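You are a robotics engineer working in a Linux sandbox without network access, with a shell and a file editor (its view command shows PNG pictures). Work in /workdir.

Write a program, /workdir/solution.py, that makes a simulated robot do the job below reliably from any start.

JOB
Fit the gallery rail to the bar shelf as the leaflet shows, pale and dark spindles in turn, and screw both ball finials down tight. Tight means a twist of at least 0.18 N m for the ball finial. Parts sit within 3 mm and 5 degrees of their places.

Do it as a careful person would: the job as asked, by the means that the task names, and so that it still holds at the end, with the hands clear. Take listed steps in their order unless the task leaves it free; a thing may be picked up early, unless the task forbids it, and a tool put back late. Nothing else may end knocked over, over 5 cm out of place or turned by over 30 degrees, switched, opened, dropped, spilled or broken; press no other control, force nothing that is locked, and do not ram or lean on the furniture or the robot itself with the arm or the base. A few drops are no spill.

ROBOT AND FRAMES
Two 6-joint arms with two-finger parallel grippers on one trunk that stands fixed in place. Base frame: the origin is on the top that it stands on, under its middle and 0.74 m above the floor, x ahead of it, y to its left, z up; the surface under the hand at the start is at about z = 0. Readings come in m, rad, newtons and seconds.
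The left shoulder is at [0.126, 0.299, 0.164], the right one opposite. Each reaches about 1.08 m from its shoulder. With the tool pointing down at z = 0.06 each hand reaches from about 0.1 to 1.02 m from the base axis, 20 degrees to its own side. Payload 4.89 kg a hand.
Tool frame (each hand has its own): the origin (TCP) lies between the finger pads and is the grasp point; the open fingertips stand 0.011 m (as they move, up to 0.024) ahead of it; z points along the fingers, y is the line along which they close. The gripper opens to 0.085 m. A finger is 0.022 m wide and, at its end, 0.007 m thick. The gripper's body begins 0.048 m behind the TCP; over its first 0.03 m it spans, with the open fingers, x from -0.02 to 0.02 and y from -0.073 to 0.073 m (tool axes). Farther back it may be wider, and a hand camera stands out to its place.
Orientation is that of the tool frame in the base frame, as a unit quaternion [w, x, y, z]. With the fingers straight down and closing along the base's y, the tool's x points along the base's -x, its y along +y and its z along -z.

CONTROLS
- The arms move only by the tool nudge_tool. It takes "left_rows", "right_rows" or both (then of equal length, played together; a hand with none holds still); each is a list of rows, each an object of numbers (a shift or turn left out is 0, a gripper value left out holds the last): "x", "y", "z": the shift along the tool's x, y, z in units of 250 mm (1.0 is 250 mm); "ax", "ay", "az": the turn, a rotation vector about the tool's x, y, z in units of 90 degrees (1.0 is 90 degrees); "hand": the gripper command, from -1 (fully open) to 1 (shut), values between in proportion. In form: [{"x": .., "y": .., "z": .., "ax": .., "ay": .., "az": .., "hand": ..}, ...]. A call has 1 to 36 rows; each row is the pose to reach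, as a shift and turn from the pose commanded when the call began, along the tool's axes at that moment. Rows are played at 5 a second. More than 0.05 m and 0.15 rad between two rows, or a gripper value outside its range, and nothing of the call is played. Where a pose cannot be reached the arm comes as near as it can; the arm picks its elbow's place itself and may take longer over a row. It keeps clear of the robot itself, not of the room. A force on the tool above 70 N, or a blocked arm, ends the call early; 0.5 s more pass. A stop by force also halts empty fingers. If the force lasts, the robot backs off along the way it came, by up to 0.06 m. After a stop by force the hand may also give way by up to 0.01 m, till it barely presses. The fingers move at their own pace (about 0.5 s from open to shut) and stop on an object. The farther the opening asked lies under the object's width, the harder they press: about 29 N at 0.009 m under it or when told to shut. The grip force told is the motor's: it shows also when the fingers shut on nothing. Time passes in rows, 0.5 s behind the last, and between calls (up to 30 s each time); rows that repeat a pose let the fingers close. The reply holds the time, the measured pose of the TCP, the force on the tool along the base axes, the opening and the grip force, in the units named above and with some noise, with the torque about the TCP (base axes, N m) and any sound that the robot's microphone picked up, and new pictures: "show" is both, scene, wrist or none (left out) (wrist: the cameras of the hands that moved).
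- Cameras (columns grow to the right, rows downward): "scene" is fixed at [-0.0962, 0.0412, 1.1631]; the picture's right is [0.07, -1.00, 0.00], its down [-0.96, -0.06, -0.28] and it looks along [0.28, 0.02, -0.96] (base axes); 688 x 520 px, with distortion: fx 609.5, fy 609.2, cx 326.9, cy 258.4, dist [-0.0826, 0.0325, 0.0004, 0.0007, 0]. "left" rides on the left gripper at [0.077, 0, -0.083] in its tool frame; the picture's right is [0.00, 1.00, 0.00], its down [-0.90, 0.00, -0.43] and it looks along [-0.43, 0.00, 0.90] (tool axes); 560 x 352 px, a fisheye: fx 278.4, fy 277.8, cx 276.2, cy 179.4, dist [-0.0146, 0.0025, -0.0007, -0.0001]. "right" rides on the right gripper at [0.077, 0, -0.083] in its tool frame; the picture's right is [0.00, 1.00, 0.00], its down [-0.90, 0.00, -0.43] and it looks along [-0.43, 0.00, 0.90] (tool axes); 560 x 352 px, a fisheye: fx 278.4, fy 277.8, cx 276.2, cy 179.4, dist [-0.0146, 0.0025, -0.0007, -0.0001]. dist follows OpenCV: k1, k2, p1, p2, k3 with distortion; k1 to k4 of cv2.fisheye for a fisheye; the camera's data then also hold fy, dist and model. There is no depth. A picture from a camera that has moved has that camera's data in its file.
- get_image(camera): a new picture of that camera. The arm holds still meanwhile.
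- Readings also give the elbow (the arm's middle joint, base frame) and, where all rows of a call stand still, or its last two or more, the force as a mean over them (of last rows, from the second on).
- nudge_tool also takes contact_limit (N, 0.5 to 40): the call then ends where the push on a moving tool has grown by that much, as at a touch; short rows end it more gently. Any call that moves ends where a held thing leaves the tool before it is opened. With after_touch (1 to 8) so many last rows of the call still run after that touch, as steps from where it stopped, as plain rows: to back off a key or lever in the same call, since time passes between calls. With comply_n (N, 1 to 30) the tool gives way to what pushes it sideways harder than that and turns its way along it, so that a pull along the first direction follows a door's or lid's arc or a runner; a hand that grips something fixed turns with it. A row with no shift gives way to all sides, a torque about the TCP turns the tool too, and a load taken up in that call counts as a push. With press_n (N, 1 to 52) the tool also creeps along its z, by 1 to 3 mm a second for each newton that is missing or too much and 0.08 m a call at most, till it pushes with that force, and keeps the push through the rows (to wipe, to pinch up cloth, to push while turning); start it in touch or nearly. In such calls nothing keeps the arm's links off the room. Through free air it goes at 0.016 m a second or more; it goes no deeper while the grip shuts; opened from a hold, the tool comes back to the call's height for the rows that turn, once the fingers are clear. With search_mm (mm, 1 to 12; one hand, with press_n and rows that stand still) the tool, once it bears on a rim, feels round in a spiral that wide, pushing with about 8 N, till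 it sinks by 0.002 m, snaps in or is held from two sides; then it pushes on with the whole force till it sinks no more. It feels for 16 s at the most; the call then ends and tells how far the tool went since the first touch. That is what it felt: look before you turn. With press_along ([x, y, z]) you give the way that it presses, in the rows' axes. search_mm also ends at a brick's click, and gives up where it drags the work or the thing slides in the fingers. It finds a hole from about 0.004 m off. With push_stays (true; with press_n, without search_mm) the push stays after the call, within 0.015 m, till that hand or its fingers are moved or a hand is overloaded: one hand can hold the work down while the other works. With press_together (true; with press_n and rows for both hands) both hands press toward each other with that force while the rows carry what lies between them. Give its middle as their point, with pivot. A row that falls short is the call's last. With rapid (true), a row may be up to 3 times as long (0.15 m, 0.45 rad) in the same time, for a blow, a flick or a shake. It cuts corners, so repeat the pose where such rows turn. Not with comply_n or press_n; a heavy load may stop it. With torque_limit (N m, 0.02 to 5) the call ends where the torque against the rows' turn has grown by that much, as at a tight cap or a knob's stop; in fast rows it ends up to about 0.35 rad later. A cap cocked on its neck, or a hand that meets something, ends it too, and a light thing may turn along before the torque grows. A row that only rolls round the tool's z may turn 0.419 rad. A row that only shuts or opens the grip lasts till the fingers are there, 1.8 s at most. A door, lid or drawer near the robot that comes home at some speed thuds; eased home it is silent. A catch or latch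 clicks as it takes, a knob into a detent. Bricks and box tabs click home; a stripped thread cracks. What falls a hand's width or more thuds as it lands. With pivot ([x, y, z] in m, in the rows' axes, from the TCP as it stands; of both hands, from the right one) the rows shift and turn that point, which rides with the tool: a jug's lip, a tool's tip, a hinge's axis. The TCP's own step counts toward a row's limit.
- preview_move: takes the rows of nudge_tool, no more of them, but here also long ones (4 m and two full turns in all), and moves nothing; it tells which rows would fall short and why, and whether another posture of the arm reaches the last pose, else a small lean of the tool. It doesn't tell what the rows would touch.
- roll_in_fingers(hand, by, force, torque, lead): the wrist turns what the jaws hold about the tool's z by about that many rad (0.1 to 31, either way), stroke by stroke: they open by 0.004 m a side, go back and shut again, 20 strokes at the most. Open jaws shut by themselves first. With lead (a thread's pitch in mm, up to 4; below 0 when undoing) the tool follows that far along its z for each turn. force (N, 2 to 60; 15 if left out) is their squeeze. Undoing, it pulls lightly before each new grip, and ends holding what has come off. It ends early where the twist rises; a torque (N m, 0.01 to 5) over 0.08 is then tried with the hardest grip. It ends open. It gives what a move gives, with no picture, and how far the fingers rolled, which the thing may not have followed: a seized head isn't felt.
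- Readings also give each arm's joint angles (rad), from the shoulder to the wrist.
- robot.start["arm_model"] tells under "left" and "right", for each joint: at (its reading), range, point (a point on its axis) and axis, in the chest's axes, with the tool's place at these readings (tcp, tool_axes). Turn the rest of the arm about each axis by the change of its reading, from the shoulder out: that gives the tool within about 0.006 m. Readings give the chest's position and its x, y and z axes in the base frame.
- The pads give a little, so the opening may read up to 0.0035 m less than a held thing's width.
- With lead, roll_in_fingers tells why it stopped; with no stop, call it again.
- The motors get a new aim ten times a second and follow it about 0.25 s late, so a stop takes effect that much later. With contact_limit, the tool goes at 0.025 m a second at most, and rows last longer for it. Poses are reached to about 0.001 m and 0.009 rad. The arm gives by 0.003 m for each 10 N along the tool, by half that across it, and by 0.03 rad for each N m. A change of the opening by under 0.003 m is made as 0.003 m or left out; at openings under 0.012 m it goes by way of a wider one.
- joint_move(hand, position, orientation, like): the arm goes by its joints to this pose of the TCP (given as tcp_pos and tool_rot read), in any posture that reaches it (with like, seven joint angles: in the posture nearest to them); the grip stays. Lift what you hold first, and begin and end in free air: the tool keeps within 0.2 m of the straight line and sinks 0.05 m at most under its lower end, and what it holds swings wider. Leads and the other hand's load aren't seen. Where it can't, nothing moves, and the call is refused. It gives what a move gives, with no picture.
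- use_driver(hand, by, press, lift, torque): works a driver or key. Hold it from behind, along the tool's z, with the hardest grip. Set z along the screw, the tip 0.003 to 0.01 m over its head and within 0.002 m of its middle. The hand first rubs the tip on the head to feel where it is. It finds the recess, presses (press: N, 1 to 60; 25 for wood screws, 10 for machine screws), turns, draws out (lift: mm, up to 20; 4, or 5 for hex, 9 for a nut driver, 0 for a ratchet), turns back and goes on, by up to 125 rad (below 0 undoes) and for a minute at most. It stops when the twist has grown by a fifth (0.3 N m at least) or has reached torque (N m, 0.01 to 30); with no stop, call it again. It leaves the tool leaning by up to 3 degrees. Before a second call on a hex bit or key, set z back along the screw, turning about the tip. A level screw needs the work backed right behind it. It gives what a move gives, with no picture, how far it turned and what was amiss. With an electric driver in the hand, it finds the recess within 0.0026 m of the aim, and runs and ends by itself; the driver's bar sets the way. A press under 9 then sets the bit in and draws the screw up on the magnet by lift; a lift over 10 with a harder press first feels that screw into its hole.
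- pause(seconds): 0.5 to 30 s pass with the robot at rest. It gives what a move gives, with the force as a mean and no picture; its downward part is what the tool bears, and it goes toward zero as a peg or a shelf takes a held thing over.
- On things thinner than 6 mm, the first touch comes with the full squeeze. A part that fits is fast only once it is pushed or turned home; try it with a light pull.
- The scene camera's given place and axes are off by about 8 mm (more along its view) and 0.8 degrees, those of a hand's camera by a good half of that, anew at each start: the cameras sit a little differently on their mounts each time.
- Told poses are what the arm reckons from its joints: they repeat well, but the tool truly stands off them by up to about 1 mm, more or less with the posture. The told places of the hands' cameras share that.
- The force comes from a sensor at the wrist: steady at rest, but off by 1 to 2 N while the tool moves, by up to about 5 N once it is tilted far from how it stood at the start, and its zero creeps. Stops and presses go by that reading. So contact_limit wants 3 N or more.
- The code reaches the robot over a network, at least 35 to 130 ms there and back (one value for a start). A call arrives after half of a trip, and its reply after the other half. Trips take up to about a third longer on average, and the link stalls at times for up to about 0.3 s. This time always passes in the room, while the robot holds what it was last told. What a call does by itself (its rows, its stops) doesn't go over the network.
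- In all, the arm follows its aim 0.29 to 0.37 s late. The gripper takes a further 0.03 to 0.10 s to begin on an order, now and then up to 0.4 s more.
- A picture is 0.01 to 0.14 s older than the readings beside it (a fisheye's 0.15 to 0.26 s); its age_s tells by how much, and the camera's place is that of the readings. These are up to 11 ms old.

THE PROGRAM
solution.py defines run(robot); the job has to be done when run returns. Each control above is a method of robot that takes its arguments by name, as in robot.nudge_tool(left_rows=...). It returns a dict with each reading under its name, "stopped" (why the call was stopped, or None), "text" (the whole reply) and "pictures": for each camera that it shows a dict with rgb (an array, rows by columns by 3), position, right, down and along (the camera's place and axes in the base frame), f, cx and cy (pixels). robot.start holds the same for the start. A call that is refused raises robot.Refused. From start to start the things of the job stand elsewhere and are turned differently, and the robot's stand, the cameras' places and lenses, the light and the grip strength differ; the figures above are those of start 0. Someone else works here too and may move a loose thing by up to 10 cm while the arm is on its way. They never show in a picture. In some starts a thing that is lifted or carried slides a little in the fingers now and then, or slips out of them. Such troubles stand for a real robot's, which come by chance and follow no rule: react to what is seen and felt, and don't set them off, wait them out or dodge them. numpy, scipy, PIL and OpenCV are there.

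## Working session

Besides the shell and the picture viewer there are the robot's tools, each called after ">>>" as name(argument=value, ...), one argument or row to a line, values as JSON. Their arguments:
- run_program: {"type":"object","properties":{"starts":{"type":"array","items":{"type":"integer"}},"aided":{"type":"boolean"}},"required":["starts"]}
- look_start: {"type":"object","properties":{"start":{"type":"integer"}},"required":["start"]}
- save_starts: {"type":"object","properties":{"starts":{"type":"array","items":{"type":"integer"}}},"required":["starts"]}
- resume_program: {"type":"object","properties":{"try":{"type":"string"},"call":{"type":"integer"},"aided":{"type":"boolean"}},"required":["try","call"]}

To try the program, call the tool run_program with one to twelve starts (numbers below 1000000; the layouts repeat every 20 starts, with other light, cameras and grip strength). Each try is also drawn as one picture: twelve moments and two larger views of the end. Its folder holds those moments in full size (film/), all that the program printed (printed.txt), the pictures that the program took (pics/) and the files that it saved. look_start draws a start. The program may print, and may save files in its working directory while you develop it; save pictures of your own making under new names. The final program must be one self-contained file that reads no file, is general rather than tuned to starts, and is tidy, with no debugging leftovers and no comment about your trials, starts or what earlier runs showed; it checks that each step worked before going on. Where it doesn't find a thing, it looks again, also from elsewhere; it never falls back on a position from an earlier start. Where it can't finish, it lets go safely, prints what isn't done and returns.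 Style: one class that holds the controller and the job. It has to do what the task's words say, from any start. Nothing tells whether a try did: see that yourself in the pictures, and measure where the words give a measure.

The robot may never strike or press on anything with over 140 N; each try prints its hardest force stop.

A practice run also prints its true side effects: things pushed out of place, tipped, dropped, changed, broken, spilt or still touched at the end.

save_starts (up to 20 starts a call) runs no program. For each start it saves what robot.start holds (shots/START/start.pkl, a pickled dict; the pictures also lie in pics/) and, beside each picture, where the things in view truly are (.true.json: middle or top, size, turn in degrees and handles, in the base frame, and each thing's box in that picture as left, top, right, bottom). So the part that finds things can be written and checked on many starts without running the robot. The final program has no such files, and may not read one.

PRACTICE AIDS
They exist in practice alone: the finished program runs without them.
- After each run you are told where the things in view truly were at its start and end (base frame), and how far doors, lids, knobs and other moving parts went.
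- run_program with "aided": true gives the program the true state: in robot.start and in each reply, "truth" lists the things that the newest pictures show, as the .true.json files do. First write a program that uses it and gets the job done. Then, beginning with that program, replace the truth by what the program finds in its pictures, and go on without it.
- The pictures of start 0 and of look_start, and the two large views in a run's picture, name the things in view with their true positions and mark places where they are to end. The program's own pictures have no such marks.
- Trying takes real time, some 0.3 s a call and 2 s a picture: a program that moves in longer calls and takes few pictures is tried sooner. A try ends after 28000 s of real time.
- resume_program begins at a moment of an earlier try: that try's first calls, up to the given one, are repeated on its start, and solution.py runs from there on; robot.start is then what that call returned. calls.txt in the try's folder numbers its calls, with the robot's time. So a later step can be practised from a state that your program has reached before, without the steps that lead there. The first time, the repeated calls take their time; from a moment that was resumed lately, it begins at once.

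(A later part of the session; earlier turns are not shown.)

View /workdir/v/sc0.png

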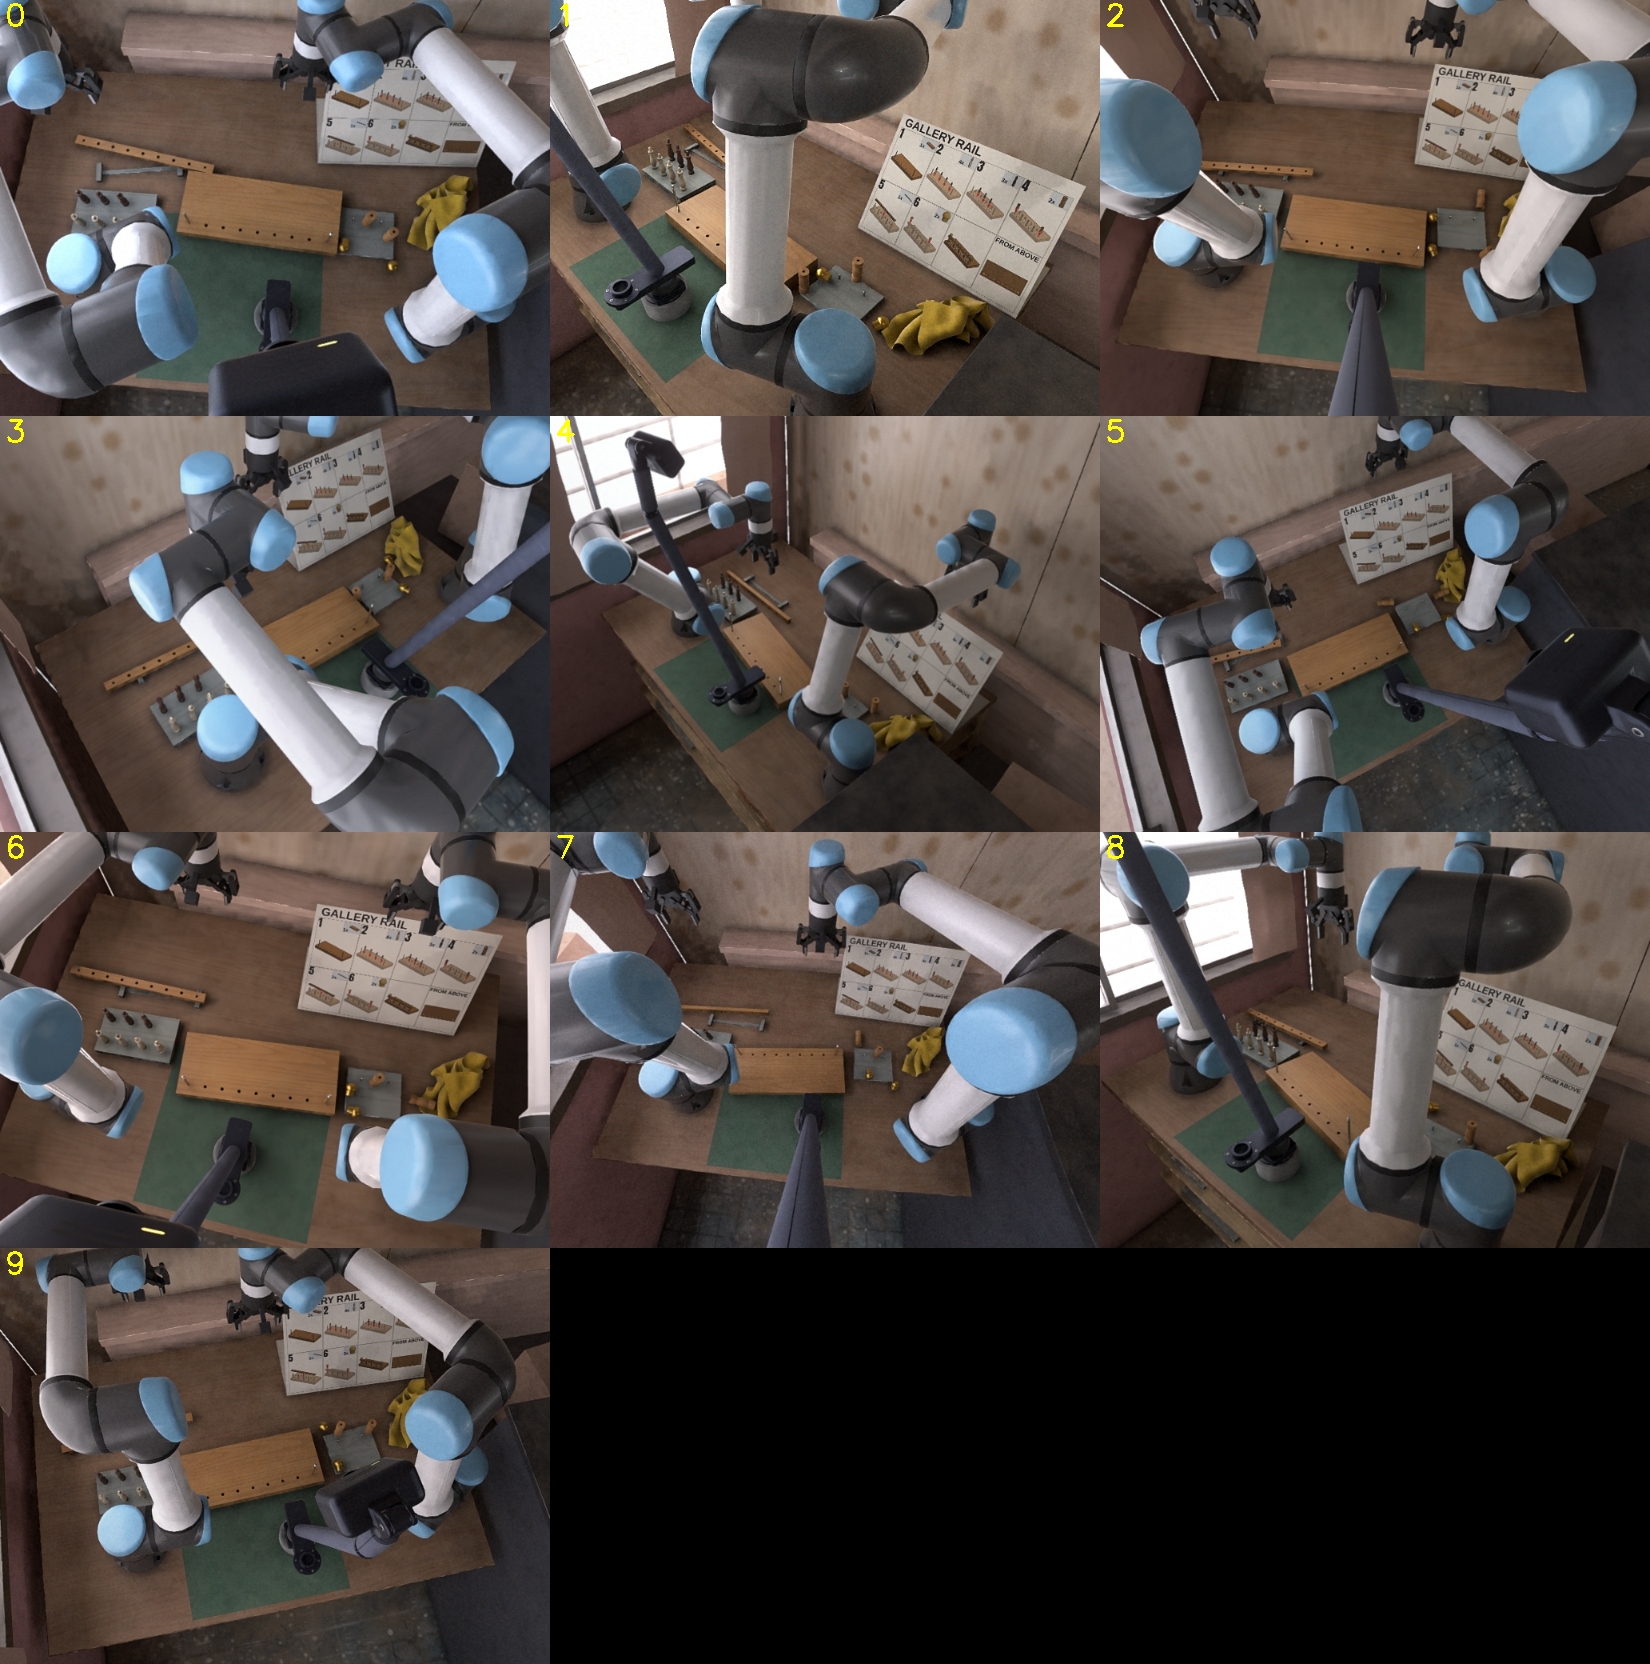

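View /workdir/v/sc1.png

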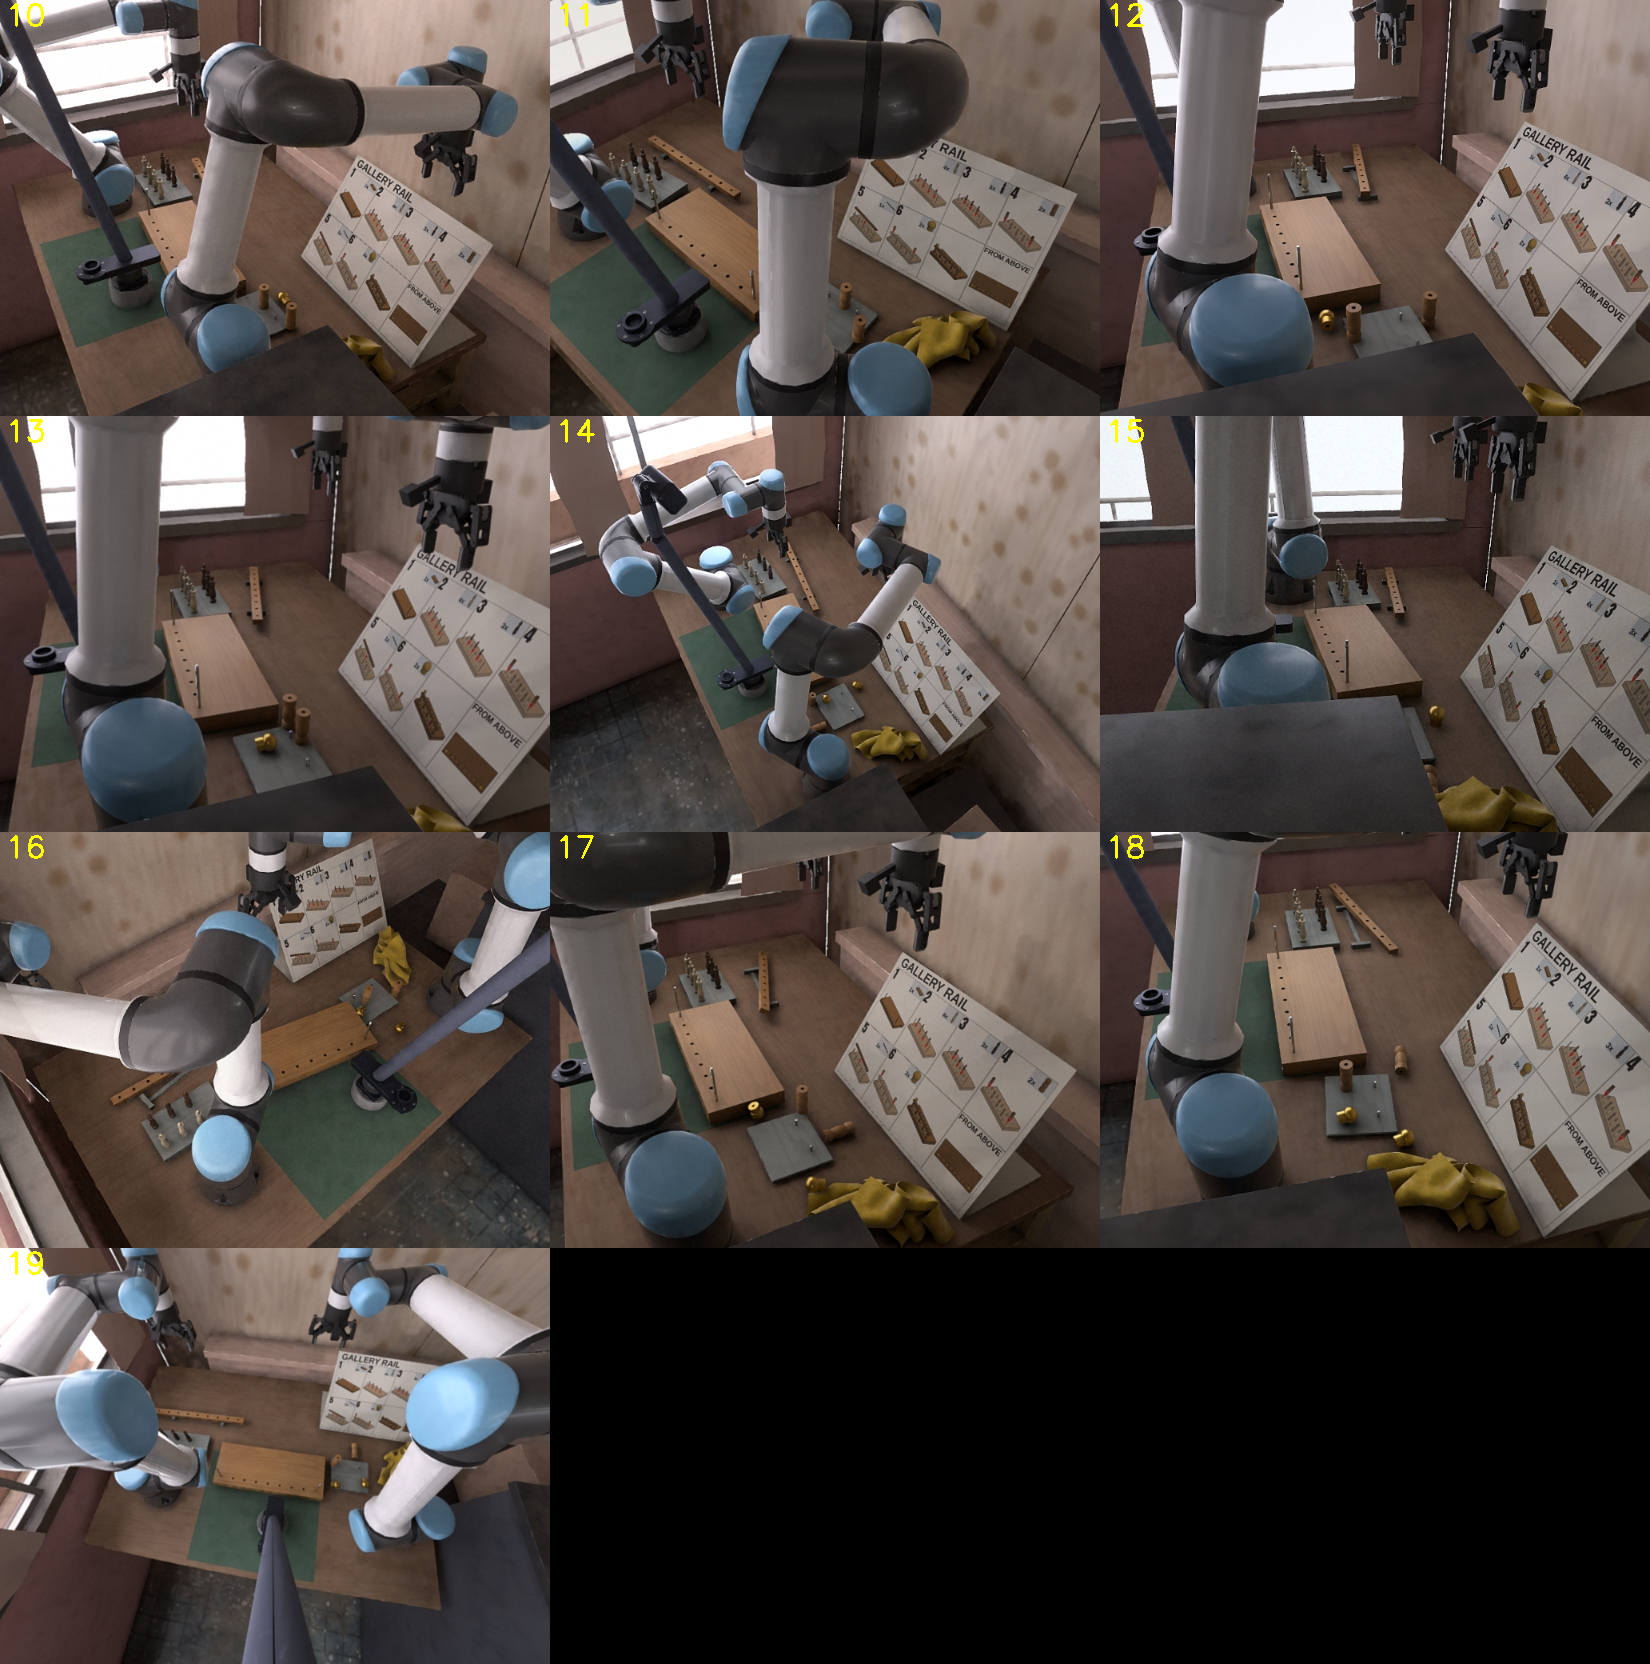

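```bash
cd /workdir; python3 -c "
import json
for s in range(20):
    T={}
    for c in ['scene','left','right']:
        for t in json.load(open(f'shots/{s}/pics/000_{c}.true.json'))['things']:
            if 'size' not in t: 
                print('   ??',t); continue
            T[(t['name'],tuple(t['centre']))]=t
    print('--',s)
    o=''
    for k,t in sorted(T.items()):
        if 'spindle' in k[0] and 'block' not in k[0]: continue
        o+=' | %s %s y%d t%d'%(t['name'].split()[-1],' '.join(str(int(round(v*1000))) for v in t['centre']),t['yaw'],t['tilt'])
    print(o)
    print('  ',' '.join('%s%d,%d'%(k[0][0],k[1][0]*1000,k[1][1]*1000)+('' if t['tilt']==0 else 'T') for k,t in sorted(T.items()) if 'spindle' in k[0] and 'block' not in k[0]))
"
```

```text
-- 0
 | finial 139 -274 17 y-156 t0 | finial 180 -155 22 y64 t81 | shelf 251 53 60 y-94 t0 | post 212 -265 39 y110 t0 | post 248 -212 39 y-115 t0 | leaflet 507 -291 133 y-87 t0 | rail 387 366 17 y-100 t3 | rest 348 372 7 y-82 t0 | block 220 415 11 y-90 t0
   d250,390 d250,440 d250,490 p190,340 p190,390 p190,440 p190,490
-- 1
 | finial 266 -366 13 y-108 t81 | finial 276 -198 22 y-133 t81 | shelf 221 35 60 y-91 t0 | post 223 -191 39 y-77 t0 | post 326 -253 39 y171 t0 | leaflet 566 -350 133 y-89 t0 | rail 426 419 15 y81 t2 | rest 394 368 7 y-88 t0 | block 270 365 11 y-90 t0
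   d300,340 d300,390 d300,440 p240,290 p240,340 p240,390 p240,440
   ?? {'name': 'net curtain', 'centre': [0.541, 0.629, 0.67], 'corners': [[0.663, 0.631, 1.163], [0.422, 0.64, 0.17], [0.422, 0.635, 0.489], [0.663, 0.631, 1.163]], 'top_z': 1.173, 'own_corners': [[0.422, 0.64, 0.17], [0.641, 0.635, 0.163], [0.663, 0.631, 1.163], [0.44, 0.628, 1.17]], 'lies_open': 0.01, 'box': [-18, -15, 110, 119]}
   ?? {'name': 'net curtain', 'centre': [0.541, 0.629, 0.67], 'corners': [[0.663, 0.631, 1.163], [0.422, 0.64, 0.17], [0.422, 0.635, 0.489], [0.663, 0.631, 1.163]], 'top_z': 1.173, 'own_corners': [[0.422, 0.64, 0.17], [0.641, 0.635, 0.163], [0.663, 0.631, 1.163], [0.44, 0.628, 1.17]], 'lies_open': 0.01, 'box': [435, 20, 574, 386]}
   ?? {'name': 'net curtain', 'centre': [0.541, 0.629, 0.67], 'corners': [[0.663, 0.631, 1.163], [0.422, 0.64, 0.17], [0.422, 0.635, 0.489], [0.663, 0.631, 1.163]], 'top_z': 1.173, 'own_corners': [[0.422, 0.64, 0.17], [0.641, 0.635, 0.163], [0.663, 0.631, 1.163], [0.44, 0.628, 1.17]], 'lies_open': 0.01}
-- 2
 | finial 147 -173 13 y118 t81 | finial 243 -174 17 y107 t0 | shelf 182 46 60 y-93 t0 | post 147 -319 30 y-116 t0 | post 317 -320 11 y-98 t90 | leaflet 508 -335 133 y-94 t0 | rail 354 383 21 y-90 t0 | rest 354 383 7 y-90 t0
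   d263,349 d266,399 d269,449 p200,303 p203,353 p206,403 p209,453
-- 3
 | finial 170 -266 22 y-159 t78 | finial 279 -319 13 y-88 t81 | shelf 211 82 60 y-94 t0 | post 228 -126 36 y63 t20 | post 230 -258 39 y47 t0 | leaflet 509 -282 133 y-91 t0 | rail 371 391 21 y-96 t0 | rest 371 391 7 y-96 t0 | block 220 415 11 y-90 t0
   d250,390 d250,440 d250,490 p190,340 p190,390 p190,440 p190,490
-- 4
 | finial 129 -237 13 y161 t81 | finial 176 -211 22 y-95 t81 | shelf 168 87 60 y-97 t0 | post 256 -190 39 y26 t0 | post 290 -290 30 y-153 t0 | leaflet 505 -295 133 y-90 t0 | rail 325 378 12 y-88 t90 | rest 369 383 7 y-88 t0 | block 222 418 11 y-88 t0
   d249,494 d251,444 d253,394 p189,492 p191,442 p193,392 p195,342
-- 5
 | finial 152 -288 15 y-114 t113 | finial 166 -168 22 y-67 t79 | shelf 188 96 60 y-92 t0 | post 245 -322 13 y-169 t86 | post 307 -118 11 y-24 t90 | leaflet 508 -274 133 y-93 t0 | rail 371 475 21 y79 t0 | rest 348 388 7 y-91 t0 | block 231 425 11 y-95 t0
   d259,398 d263,448 d268,498 p195,353 p199,403 p204,453 p208,503
-- 6
 | finial 164 -260 22 y28 t81 | finial 217 -242 22 y125 t81 | shelf 206 -10 60 y-84 t0 | post 227 -425 12 y175 t87 | post 250 -298 39 y-78 t0 | leaflet 511 -275 133 y-87 t0 | rail 371 364 21 y90 t0 | rest 363 298 7 y-86 t0 | block 234 320 11 y-87 t0
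   d260,396 d262,346 d265,296 p200,393 p203,343 p205,293 p208,243
   ?? {'name': 'net curtain', 'centre': [0.541, 0.679, 0.67], 'corners': [[0.663, 0.681, 1.163], [0.422, 0.69, 0.17], [0.422, 0.685, 0.489], [0.663, 0.681, 1.163]], 'top_z': 1.173, 'own_corners': [[0.422, 0.69, 0.17], [0.641, 0.685, 0.163], [0.663, 0.681, 1.163], [0.44, 0.678, 1.17]], 'lies_open': 0.01, 'box': [-51, -25, 136, 155]}
   ?? {'name': 'net curtain', 'centre': [0.541, 0.679, 0.67], 'corners': [[0.663, 0.681, 1.163], [0.422, 0.69, 0.17], [0.422, 0.685, 0.489], [0.663, 0.681, 1.163]], 'top_z': 1.173, 'own_corners': [[0.422, 0.69, 0.17], [0.641, 0.685, 0.163], [0.663, 0.681, 1.163], [0.44, 0.678, 1.17]], 'lies_open': 0.01, 'box': [398, 64, 581, 441]}
   ?? {'name': 'net curtain', 'centre': [0.541, 0.679, 0.67], 'corners': [[0.663, 0.681, 1.163], [0.422, 0.69, 0.17], [0.422, 0.685, 0.489], [0.663, 0.681, 1.163]], 'top_z': 1.173, 'own_corners': [[0.422, 0.69, 0.17], [0.641, 0.685, 0.163], [0.663, 0.681, 1.163], [0.44, 0.678, 1.17]], 'lies_open': 0.01}
-- 7
 | finial 145 -284 13 y85 t80 | finial 175 -191 22 y-47 t81 | shelf 165 94 60 y95 t0 | post 256 -219 39 y54 t0 | post 318 -155 11 y-92 t90 | leaflet 508 -276 133 y-93 t0 | rail 394 392 12 y-88 t90 | rest 344 322 7 y-92 t0
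   d264,400 d266,450 d269,500 p201,353 p204,403 p206,453 p209,503
-- 8
 | finial 240 -225 26 y-90 t0 | finial 367 -180 13 y78 t81 | shelf 215 44 60 y-103 t0 | post 232 -381 11 y1 t90 | post 320 -311 39 y83 t0 | leaflet 566 -291 133 y-93 t0 | rail 389 405 21 y-89 t0 | rest 389 405 7 y-89 t0 | block 270 365 11 y-90 t0
   d300,340 d300,390 d300,440 p240,290 p240,340 p240,390 p240,440
-- 9
 | finial 171 -155 22 y130 t81 | finial 293 -143 17 y-11 t0 | shelf 205 94 60 y-88 t0 | post 259 -267 39 y-94 t0 | post 270 -180 39 y9 t0 | leaflet 503 -275 133 y-92 t0 | rail 381 412 21 y-86 t0 | rest 381 412 7 y-86 t0
   d250,390 d250,440 d250,490 p190,340 p190,390 p190,440 p190,490
-- 10
 | finial 168 -267 22 y-71 t81 | finial 300 -198 13 y-14 t81 | shelf 180 83 60 y-94 t0 | post 248 -196 39 y0 t0 | post 269 -277 39 y56 t0 | leaflet 522 -286 133 y-91 t0 | rail 360 338 21 y-100 t0 | rest 360 338 7 y-100 t0 | block 237 416 11 y-91 t0
   d266,391 d267,441 d268,491 p205,342 p206,392 p207,442 p208,492
-- 11
 | finial 140 -233 17 y161 t0 | finial 150 -148 15 y118 t117 | shelf 199 89 60 y-94 t0 | post 206 -279 39 y-112 t0 | post 252 -213 39 y73 t0 | leaflet 503 -287 133 y-89 t0 | rail 351 382 21 y-93 t0 | rest 351 382 7 y-93 t0 | block 227 424 11 y-87 t0
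   d252,500 d255,450 d258,400 p192,497 p195,447 p198,397 p201,347
-- 12
 | finial 184 -192 13 y171 t90 | finial 214 -341 15 y-131 t113 | shelf 208 44 60 y-89 t0 | post 214 -246 39 y21 t0 | post 342 -240 30 y159 t0 | leaflet 561 -247 133 y-92 t0 | rail 432 436 21 y-103 t0 | rest 407 363 7 y-95 t0 | block 279 387 11 y-90 t0
   d309,362 d309,412 d309,462 p249,312 p249,362 p249,412 p249,462
-- 13
 | finial 253 -233 22 y104 t78 | finial 279 -346 13 y-100 t81 | shelf 227 41 60 y-92 t0 | post 307 -191 39 y45 t0 | post 313 -234 39 y96 t0 | leaflet 564 -256 133 y-92 t0 | rail 427 374 21 y-106 t0 | board 269 -255 12 y-90 t0 | rest 427 374 7 y-106 t0
   d300,340 d300,390 d300,440 p240,290 p240,340 p240,390 p240,440
-- 14
 | finial 190 -175 26 y-90 t0 | finial 312 -171 13 y94 t81 | shelf 197 98 60 y-96 t0 | post 118 -247 11 y84 t90 | post 148 -158 30 y-64 t0 | leaflet 509 -296 133 y-88 t0 | rail 366 362 21 y-98 t0 | rest 366 362 7 y-98 t0 | block 226 425 11 y-88 t0
   d253,501 d255,451 d257,401 p193,499 p195,449 p197,399 p199,349
   ?? {'name': 'net curtain', 'centre': [0.541, 0.629, 0.67], 'corners': [[0.663, 0.631, 1.163], [0.422, 0.64, 0.17], [0.422, 0.635, 0.489], [0.663, 0.631, 1.163]], 'top_z': 1.173, 'own_corners': [[0.422, 0.64, 0.17], [0.641, 0.635, 0.163], [0.663, 0.631, 1.163], [0.44, 0.628, 1.17]], 'lies_open': 0.01, 'box': [373, -19, 460, 130]}
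   ?? {'name': 'net curtain', 'centre': [0.541, 0.629, 0.67], 'corners': [[0.663, 0.631, 1.163], [0.422, 0.64, 0.17], [0.422, 0.635, 0.489], [0.663, 0.631, 1.163]], 'top_z': 1.173, 'own_corners': [[0.422, 0.64, 0.17], [0.641, 0.635, 0.163], [0.663, 0.631, 1.163], [0.44, 0.628, 1.17]], 'lies_open': 0.01, 'box': [408, -5, 570, 422]}
   ?? {'name': 'net curtain', 'centre': [0.541, 0.629, 0.67], 'corners': [[0.663, 0.631, 1.163], [0.422, 0.64, 0.17], [0.422, 0.635, 0.489], [0.663, 0.631, 1.163]], 'top_z': 1.173, 'own_corners': [[0.422, 0.64, 0.17], [0.641, 0.635, 0.163], [0.663, 0.631, 1.163], [0.44, 0.628, 1.17]], 'lies_open': 0.01, 'box': [570, 188, 587, 235]}
-- 15
 | finial 190 -225 26 y-90 t0 | finial 307 -233 17 y0 t0 | shelf 201 37 60 y-83 t0 | post 113 -263 11 y-91 t90 | post 254 -386 13 y-25 t86 | leaflet 494 -305 133 y-89 t0 | rail 354 377 21 y-96 t0 | rest 354 377 7 y-96 t0
   d263,450 d266,400 d268,350 p203,447 p206,397 p208,347 p211,297
   ?? {'name': 'net curtain', 'centre': [0.541, 0.679, 0.67], 'corners': [[0.423, 0.696, 0.17], [0.432, 0.681, 0.979], [0.663, 0.681, 1.163], [0.663, 0.681, 1.163]], 'top_z': 1.173, 'own_corners': [[0.423, 0.696, 0.17], [0.641, 0.685, 0.164], [0.663, 0.681, 1.163], [0.44, 0.678, 1.17]], 'lies_open': 0.01, 'box': [-40, 246, 39, 337]}
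   ?? {'name': 'net curtain', 'centre': [0.541, 0.679, 0.67], 'corners': [[0.423, 0.696, 0.17], [0.432, 0.681, 0.979], [0.663, 0.681, 1.163], [0.663, 0.681, 1.163]], 'top_z': 1.173, 'own_corners': [[0.423, 0.696, 0.17], [0.641, 0.685, 0.164], [0.663, 0.681, 1.163], [0.44, 0.678, 1.17]], 'lies_open': 0.01, 'box': [325, -69, 554, 487]}
   ?? {'name': 'net curtain', 'centre': [0.541, 0.679, 0.67], 'corners': [[0.423, 0.696, 0.17], [0.432, 0.681, 0.979], [0.663, 0.681, 1.163], [0.663, 0.681, 1.163]], 'top_z': 1.173, 'own_corners': [[0.423, 0.696, 0.17], [0.641, 0.685, 0.164], [0.663, 0.681, 1.163], [0.44, 0.678, 1.17]], 'lies_open': 0.01, 'box': [539, 179, 587, 305]}
-- 16
 | finial 88 -212 13 y-23 t81 | finial 197 -157 22 y-27 t81 | shelf 212 57 60 y-104 t0 | post 185 -299 30 y-111 t0 | post 221 -207 39 y-173 t0 | rail 379 363 17 y84 t3 | rest 356 374 7 y-84 t0
   d262,397 d264,447 d266,497 p199,350 p202,400 p204,450 p206,499
-- 17
 | finial 240 -164 16 y90 t162 | finial 274 -367 13 y-119 t81 | shelf 225 47 60 y-89 t0 | post 327 -193 39 y103 t0 | post 367 -275 11 y-90 t90 | leaflet 548 -309 133 y-88 t0 | rail 435 338 20 y-109 t25 | rest 416 319 7 y-95 t0 | block 270 365 11 y-90 t0
   d300,340 d300,390 d300,440 p240,290 p240,340 p240,390 p240,440
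-- 18
 | finial 237 -289 22 y131 t81 | finial 320 -350 13 y-96 t81 | shelf 228 41 60 y-91 t0 | post 251 -215 39 y-28 t0 | post 368 -167 11 y-15 t90 | leaflet 557 -349 133 y-89 t0 | rail 425 408 17 y103 t3 | rest 395 375 7 y-91 t0 | block 281 371 11 y-91 t0
   d311,345 d312,395 d313,445 p250,297 p251,347 p252,397 p253,447
-- 19
 | finial 170 -205 22 y91 t80 | finial 190 -310 22 y-46 t81 | shelf 185 36 60 y-90 t0 | post 254 -197 39 y145 t0 | post 319 -277 11 y-90 t90 | leaflet 495 -347 133 y-91 t0 | rail 372 361 21 y-89 t0 | rest 372 361 7 y-89 t0 | block 228 387 11 y-89 t0
   d256,463 d257,413 d259,363 p196,462 p197,412 p199,362 p200,312
```

```bash
cd /workdir; python3 -c "
import pickle,cv2,numpy as np
d=pickle.load(open('shots/13/start.pkl','rb'))
im=d['pictures']['scene']['rgb'][:,:,::-1]
cv2.imwrite('v/a.png',cv2.resize(im[150:520,170:688],None,fx=3,fy=3,interpolation=cv2.INTER_CUBIC))
"
```

```text
(no output)
```

View /workdir/v/a.png

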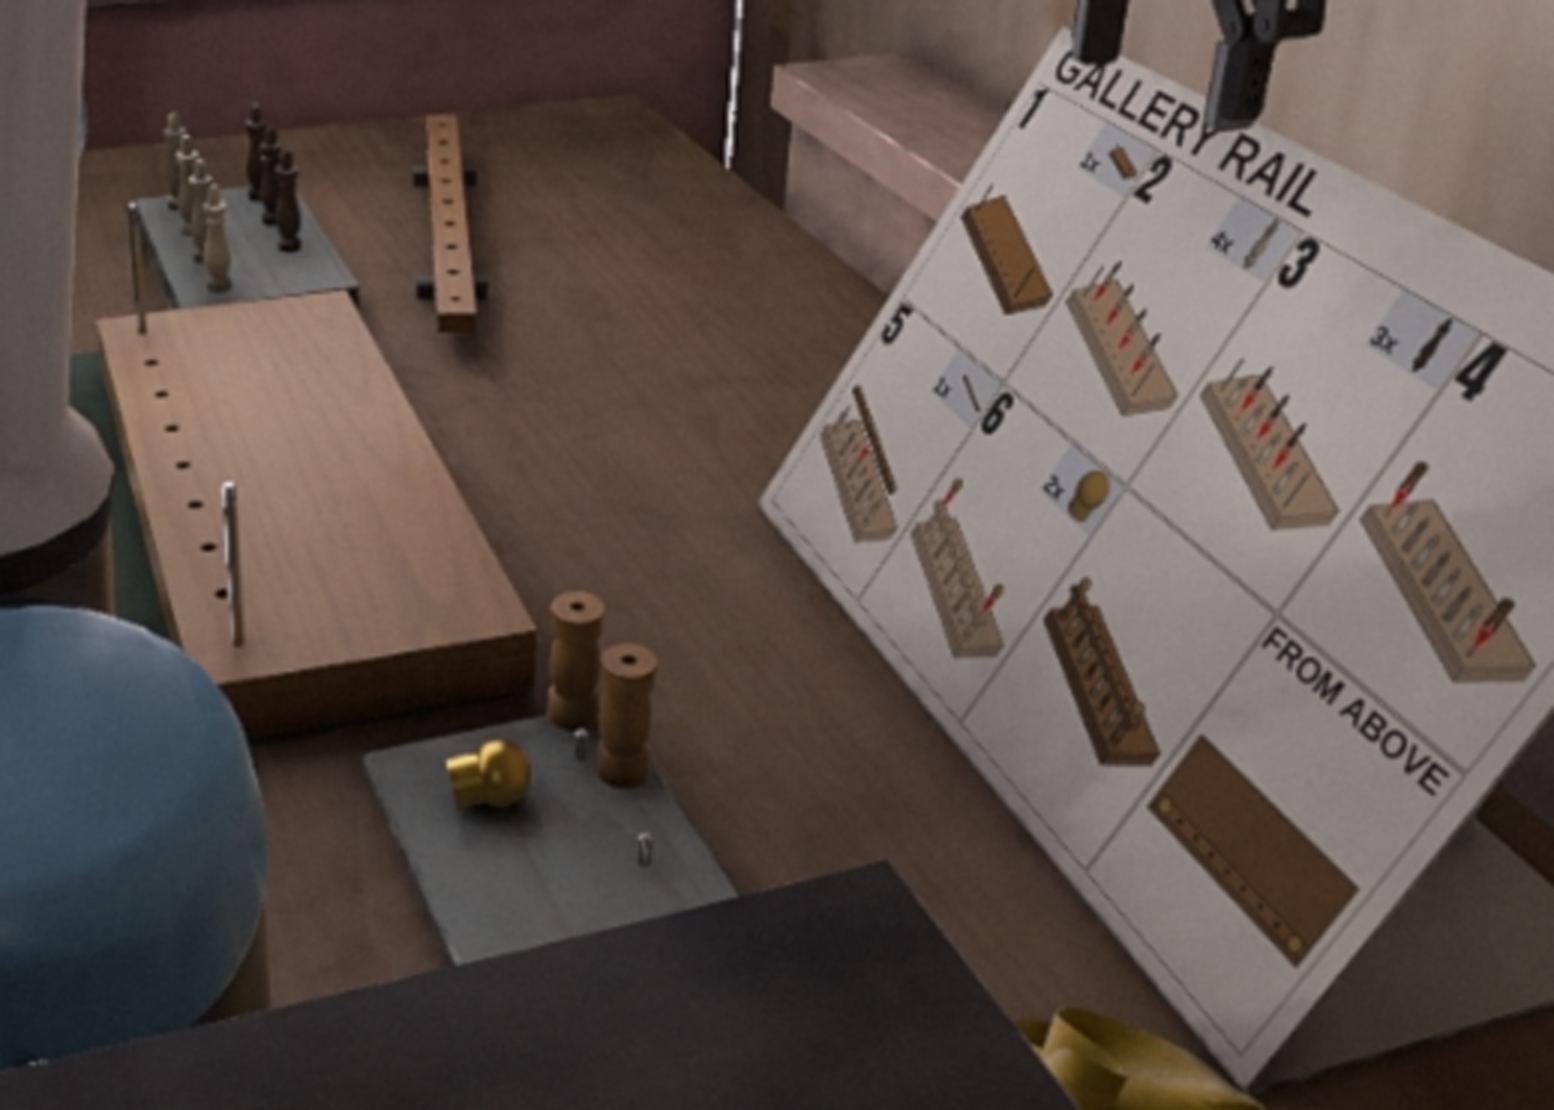

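```bash
cd /workdir; mkdir -p dev; cat > dev/kin_test.py <<'E'
import pickle,numpy as np
from scipy.spatial.transform import Rotation as Rot
np.set_printoptions(precision=4,suppress=True)
for s in (0,1,5,12):
  d=pickle.load(open(f'shots/{s}/start.pkl','rb'))
  for h in ('left','right'):
    m=d['arm_model'][h]
    P=np.array(m['point']);A=np.array(m['axis']);at=np.array(m['at'])
    # go to zero config
    R=np.eye(3);t=np.zeros(3);pts=[];axs=[]
    for i in range(7):
        p=R@P[i]+t;a=R@A[i]
        pts.append(p);axs.append(a)
        if i==2: continue
        Q=Rot.from_rotvec(-at[i]*a/np.linalg.norm(a)).as_matrix()
        R=Q@R;t=Q@(t-p)+p
    if s in(0,12):
      print(h);print(np.hstack([pts,axs]));print(R@m['tcp']+t);print(R@np.array(m['tool_axes']).T)
E
python3 dev/kin_test.py
```

```text
left
[[ 0.06    0.42    0.      0.      0.     -1.    ]
 [ 0.06    0.2819  0.     -0.      1.      0.    ]
 [ 0.06    0.2819  0.      0.      0.      0.    ]
 [ 0.06    0.413   0.4251 -0.      1.      0.    ]
 [ 0.0601  0.413   0.8171  0.     -1.     -0.    ]
 [ 0.0601  0.286   0.8171  1.      0.     -0.0001]
 [ 0.1601  0.186   0.8171 -0.0001  1.      0.0001]]
[0.1601 0.044  0.8171]
[[-1.     -0.0002  0.0001]
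 [-0.0001  0.0001 -1.    ]
 [ 0.0002 -1.     -0.0001]]
right
[[ 0.06   -0.42    0.      0.      0.      1.    ]
 [ 0.06   -0.2819  0.      0.0001  1.      0.    ]
 [ 0.06   -0.2819  0.      0.      0.      0.    ]
 [ 0.0601 -0.413   0.425   0.0001  1.     -0.    ]
 [ 0.06   -0.413   0.8169 -0.0001 -1.     -0.    ]
 [ 0.06   -0.286   0.8169 -1.      0.0001 -0.0001]
 [ 0.1601 -0.186   0.817   0.0001  1.      0.0001]]
[ 0.1601 -0.0439  0.8169]
[[-1.     -0.0001  0.0001]
 [ 0.0001 -0.0001  1.    ]
 [-0.0001  1.      0.0001]]
left
[[ 0.06    0.42    0.      0.      0.     -1.    ]
 [ 0.06    0.282   0.     -0.      1.      0.    ]
 [ 0.06    0.282   0.      0.      0.      0.    ]
 [ 0.06    0.413   0.425  -0.      1.      0.    ]
 [ 0.0601  0.413   0.817   0.     -1.     -0.    ]
 [ 0.0601  0.2861  0.817   1.      0.     -0.    ]
 [ 0.16    0.1861  0.8171  0.      1.      0.    ]]
[0.16   0.0441 0.8171]
[[-1.     -0.0001 -0.    ]
 [ 0.      0.     -1.    ]
 [ 0.0001 -1.     -0.    ]]
right
[[ 0.06   -0.42    0.      0.      0.      1.    ]
 [ 0.06   -0.282   0.      0.      1.      0.    ]
 [ 0.06   -0.282   0.      0.      0.      0.    ]
 [ 0.06   -0.413   0.4251  0.      1.      0.    ]
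 [ 0.06   -0.413   0.8171 -0.     -1.     -0.    ]
 [ 0.0599 -0.286   0.8171 -1.      0.     -0.0001]
 [ 0.1599 -0.186   0.8171 -0.0001  1.      0.0001]]
[ 0.16   -0.0439  0.817 ]
[[-1.     -0.0001 -0.0001]
 [-0.0001 -0.0001  1.    ]
 [-0.0001  1.      0.0001]]
```

```bash
cd /workdir; cat > dev/base0.py <<'E'
import numpy as np, cv2, pickle, time, os, sys
from scipy.spatial.transform import Rotation as Rot
np.set_printoptions(precision=4, suppress=True, linewidth=200)
SIDE={'left':1,'right':-1}
Z=np.array([0,0,1.])
def unit(v):
    v=np.asarray(v,float); return v/np.linalg.norm(v)
def rot(v): return Rot.from_rotvec(v).as_matrix()
def rv(R): return Rot.from_matrix(R).as_rotvec()
def fk(hand,q):
    s=SIDE[hand]; psi=-s*q[0]
    h=np.array([np.cos(psi),np.sin(psi),0]); n=np.array([-h[1],h[0],0])
    u=lambda t: np.sin(t)*h+np.cos(t)*Z
    tw=q[1]+q[2]-q[3]; w=np.cos(tw)*h-np.sin(tw)*Z
    W=np.array([.06,s*.42,.164])+.425*u(q[1])+.392*u(q[1]+q[2])-s*.134*n+.1*w
    z=-s*n*np.cos(q[4])-u(tw)*np.sin(q[4])
    x=rot(-s*q[5]*z)@(-w)
    return W+.242*z,np.column_stack([x,np.cross(z,x),z])
def ik(hand,p,R):
    s=SIDE[hand]; z=R[:,2]; W=p-.242*z; d=W-np.array([.06,s*.42,.164]); r=np.hypot(d[0],d[1])
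    if r<.135: return None
    psi=np.arctan2(d[1],d[0])+s*np.arcsin(.134/r)
    h=np.array([np.cos(psi),np.sin(psi),0]); n=np.array([-h[1],h[0],0])
    q5=np.arccos(-s*n@z); tw=np.arctan2(-z@h,-z[2]); w=np.cos(tw)*h-np.sin(tw)*Z
    e=d-.1*w; a,b=e@h,e[2]; c=(a*a+b*b-.425**2-.392**2)/(2*.425*.392)
    if abs(c)>1: return None
    q3=np.arccos(c); q2=np.arctan2(a,b)-np.arctan2(.392*np.sin(q3),.425+.392*c)
    q6=-s*np.arctan2(np.cross(-w,R[:,0])@z,-w@R[:,0])
    return np.array([-s*psi,q2,q3,q2+q3-tw,q5,q6])
def frame(z,x):
    z=unit(z); x=unit(np.asarray(x,float)-z*np.dot(x,z)); return np.column_stack([x,np.cross(z,x),z])
CAMP=np.array([.077,0,-.083]); CAMR=np.column_stack([[0,1,0],[-.902,0,-.432],[-.432,0,.902]])
def look_pose(eye,at,down):
    al=unit(np.subtract(at,eye)); dn=unit(np.asarray(down,float)-al*np.dot(down,al))
    R=Rot.from_matrix(np.column_stack([np.cross(dn,al),dn,al])@CAMR.T).as_matrix()
    return np.asarray(eye)-R@CAMP,R
class B:
    def __init__(s,robot):
        s.r=robot; s.last=robot.start; s.shots=[]
    def take(s,r):
        s.last={**s.last,**r}; return r
    def pose(s,h):
        w,x,y,z=s.last[h+'_tool_rot']; return np.array(s.last[h+'_tcp_pos']),Rot.from_quat([x,y,z,w]).as_matrix()
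    def q(s,h): return np.delete(np.array(s.last[h+'_joint angles']),2)
    def rows(s,h,poses,hand=None,**kw):
        for i in range(0,len(poses),36):
            p0,R0=s.pose(h); rows=[]
            for p,R in poses[i:i+36]:
                d=R0.T@(p-p0)/.25; a=rv(R0.T@R)/(np.pi/2)
                row=dict(zip(('x','y','z','ax','ay','az'),map(float,(*d,*a))))
                if hand is not None: row['hand']=hand
                rows.append(row)
            r=s.take(s.r.nudge_tool(**{h+'_rows':rows},**kw))
            if r['stopped']: print('STOP',r['stopped']); break
        return r
    def line(s,h,p,R=None,step=.04,**kw):
        p0,R0=s.pose(h); R=R0 if R is None else R; a=rv(R0.T@R); p=np.asarray(p,float)
        n=int(max(np.linalg.norm(p-p0)/step,np.linalg.norm(a)/.13))+1
        return s.rows(h,[(p0+(p-p0)*t,R0@rot(a*t)) for t in np.linspace(0,1,n+1)[1:]],**kw)
    def jline(s,h,q,**kw):
        q0=s.q(h); n=2
        while True:
            P=[fk(h,q0+(q-q0)*t) for t in np.linspace(0,1,n)]
            if all(np.linalg.norm(a[0]-b[0])<.042 and np.linalg.norm(rv(a[1].T@b[1]))<.13 for a,b in zip(P,P[1:])): break
            n+=1
        return s.rows(h,P[1:],**kw)
    def go(s,h,p,R,**kw):
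        q=ik(h,np.asarray(p,float),R); assert q is not None
        r=s.jline(h,q,**kw); pm,Rm=s.pose(h)
        print('go',h,np.asarray(p),'err mm',(pm-p)*1000,'mrad',rv(Rm@R.T)*1000,'q',s.q(h),'dq',s.q(h)-q,'t',s.last['time_s'])
        return r
    def shot(s,c):
        r=s.take(s.r.get_image(camera=c)); p=dict(r['pictures'][c]); p['name']=c
        if c!='scene': p['tool']=s.pose(c)
        p['truth']=r.get('truth'); s.shots.append(p); return p
    def save(s): pickle.dump(s.shots,open('shots.pkl','wb'))
    def grip(s,h,w):
        return s.take(s.r.nudge_tool(**{h+'_rows':[{'hand':float(np.clip(1-2*w/.085,-1,1))}]}))
E
cat > dev/e1.py <<'E'
def run(robot):
    b=B(robot); t0=time.time()
    print(os.getcwd(), os.path.exists('/workdir/dev/base0.py'), sys.version)
    print(type(robot.start['truth']), [ (k) for k in robot.start])
    for h in SIDE: print(fk(h,b.q(h)), b.pose(h), ik(h,*b.pose(h))-b.q(h))
    r=b.line('right',[.45,-.19,.33]); print(r['text']); print({k:v for k,v in r.items() if k not in('text','truth')})
    b.go('right',*look_pose([.3,-.25,.36],[.56,-.256,.14],[0.3,0,-1])) if 0 else None
    D=frame(-Z,[-1,0,0]); D2=frame(-Z,[1,0,0])
    b.go('right',[.33,-.22,.25],D); b.shot('right')
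    b.go('right',[.33,-.22,.13],D); b.shot('right')
    b.go('right',[.28,-.1,.15],D); b.shot('right')
    b.go('right',[.26,0.04,.25],D); b.shot('right')
    b.go('right',[.22,0.04,.12],D); b.shot('right')
    b.go('right',[.33,-.22,.25],D)
    b.go('left',[.45,.38,.25],D); b.shot('left')
    b.go('left',[.45,.38,.08],D); b.shot('left')
    b.go('left',[.45,.38,.25],D)
    b.go('left',[.33,.38,.15],D); b.shot('left')
    b.shot('scene')
    print(time.time()-t0)
    b.save()
E
cat dev/base0.py dev/e1.py > solution.py
```

```text
(no output)
```

>>> run_program(
  starts=[13],
  aided=true,
)

```text
start 13: the program ran to its end; ended at 20 s after 20 calls; force stops 0; side effects: none; picture: runs/003_start13/film.png
truly, at the start (base frame, m): bar shelf middle [0.227, 0.041, 0.06], turned -92.0 degrees; pale spindle middle [0.24, 0.44, 0.053], turned -90.0 degrees; dark spindle middle [0.3, 0.44, 0.053], turned -90.0 degrees; pale spindle middle [0.24, 0.39, 0.053], turned -90.0 degrees; dark spindle middle [0.3, 0.39, 0.053], turned -90.0 degrees; pale spindle middle [0.24, 0.34, 0.053], turned -90.0 degrees; dark spindle middle [0.3, 0.34, 0.053], turned -90.0 degrees; pale spindle middle [0.24, 0.29, 0.053], turned -90.0 degrees; end post middle [0.307, -0.191, 0.039], turned 45.0 degrees; end post middle [0.313, -0.234, 0.039], turned 96.0 degrees; hand rail middle [0.427, 0.374, 0.021], turned -106.0 degrees; ball finial middle [0.253, -0.233, 0.022], turned 104.0 degrees; ball finial middle [0.279, -0.346, 0.013], turned -100.0 degrees; gallery rail leaflet middle [0.564, -0.256, 0.133], turned -92.0 degrees; rail rest middle [0.427, 0.374, 0.007], turned -106.0 degrees; peg board middle [0.269, -0.255, 0.012], turned -90.0 degrees
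truly, at the end (base frame, m): bar shelf middle [0.227, 0.041, 0.06], turned -92.0 degrees; pale spindle middle [0.24, 0.44, 0.053], turned -90.0 degrees; dark spindle middle [0.3, 0.44, 0.053], turned -90.0 degrees; pale spindle middle [0.24, 0.39, 0.053], turned -90.0 degrees; dark spindle middle [0.3, 0.39, 0.053], turned -90.0 degrees; pale spindle middle [0.24, 0.34, 0.053], turned -90.0 degrees; dark spindle middle [0.3, 0.34, 0.053], turned -90.0 degrees; pale spindle middle [0.24, 0.29, 0.053], turned -90.0 degrees; end post middle [0.307, -0.191, 0.039], turned 45.0 degrees; end post middle [0.313, -0.234, 0.039], turned 96.0 degrees; hand rail middle [0.427, 0.374, 0.021], turned -106.0 degrees; ball finial middle [0.253, -0.233, 0.022], turned 104.0 degrees; ball finial middle [0.279, -0.346, 0.013], turned -100.0 degrees; spindle block middle [0.27, 0.365, 0.011], turned -90.0 degrees; rail rest middle [0.427, 0.374, 0.007], turned -106.0 degrees; peg board middle [0.269, -0.255, 0.012], turned -90.0 degrees
tact_force': [0.0, 0.1, -0.2], 'left_moment': [0.0, -0.01, -0.01], 'left_gripper_width': 0.0851, 'left_gripper_force': 0.0, 'left_joint angles': [-0.211, 0.162, 0.0, 1.545, 1.705, 1.573, -0.211], 'left_elbow': [0.128, 0.4271, 0.5828], 'right_tcp_pos': [0.4497, -0.1904, 0.3301], 'right_tool_rot': [0.001, 0.0, 1.0, 0.0], 'right_contact_force': [-0.9, -0.1, 0.2], 'right_moment': [0.02, -0.1, 0.01], 'right_gripper_width': 0.0851, 'right_gripper_force': 0.0, 'right_joint angles': [0.232, -0.141, 0.0, 1.745, 1.606, 1.571, 0.232], 'right_elbow': [-0.0002, -0.4269, 0.585], "right joints allow a turn about the tool's z of": [2.793, -3.142], 'chest position': [-0.0, -0.0, 0.1641], 'chest axes': [[1.0, -0.0001, 0.0], [0.0001, 1.0, 0.0], [0.0, 0.0, 1.0]], 'pictures':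 {}}
go right [ 0.33 -0.22  0.25] err mm [ 0.   0.  -0.1] mrad [ 0. -2.  0.] q [ 0.227 -0.436  2.155  1.719  1.571  0.227] dq [-0.0003  0.0005  0.0014  0.0019  0.0002 -0.0003] t 3.1
go right [ 0.33 -0.22  0.13] err mm [-0.4  0.   0.7] mrad [0. 2. 0.] q [ 0.227 -0.316  2.409  2.091  1.571  0.227] dq [-0.0003 -0.0021  0.     -0.0041  0.0002 -0.0003] t 4.5
go right [ 0.28 -0.1   0.15] err mm [ 0.1  0.4 -0.5] mrad [-4.  2.  0.] q [ 0.618 -0.183  2.26   2.073  1.573  0.618] dq [ 0.0018  0.003  -0.0018 -0.0029  0.0022  0.0018] t 6.1
go right [0.26 0.04 0.25] err mm [ 0.3 -0.4  0.7] mrad [0. 0. 0.] q [0.89  0.007 1.812 1.819 1.571 0.89 ] dq [-0.0002 -0.0014 -0.0004 -0.0018  0.0002 -0.0002] t 8.1
go right [0.22 0.04 0.12] err mm [-0.2  0.2  0.1] mrad [ 4. -4.  0.] q [0.958 0.11  2.072 2.187 1.571 0.958] dq [ 0.0007 -0.0004  0.0021  0.0067  0.0002  0.0007] t 9.7
go right [ 0.33 -0.22  0.25] err mm [ 0.8  0.  -1. ] mrad [4. 2. 0.] q [ 0.223 -0.435  2.155  1.719  1.566  0.223] dq [-0.0043  0.0015  0.0014  0.0019 -0.0048 -0.0043] t 12.5
go left [0.45 0.38 0.25] err mm [0.3 0.1 0.3] mrad [2. 0. 0.] q [-0.246 -0.274  2.053  1.78   1.573 -0.246] dq [ 0.0006  0.0002 -0.0004  0.0008  0.0022  0.0006] t 14.2
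go left [0.45 0.38 0.08] err mm [-0.7 -0.8  0. ] mrad [-4.  0.  0.] q [-0.248 -0.047  2.365  2.316  1.567 -0.248] dq [-0.0014 -0.0024  0.0017 -0.0026 -0.0038 -0.0014] t 16.1
go left [0.45 0.38 0.25] err mm [-0.1  0.2  0. ] mrad [2. 0. 0.] q [-0.246 -0.274  2.054  1.78   1.573 -0.246] dq [0.0006 0.0002 0.0006 0.0008 0.0022 0.0006] t 17.9
go left [0.33 0.38 0.15] err mm [1.  0.  0.2] mrad [0. 0. 0.] q [-0.365 -0.578  2.48   1.904  1.571 -0.365] dq [ 0.0011  0.002  -0.0021  0.0019  0.0002  0.0011] t 19.4
24.618192672729492
```

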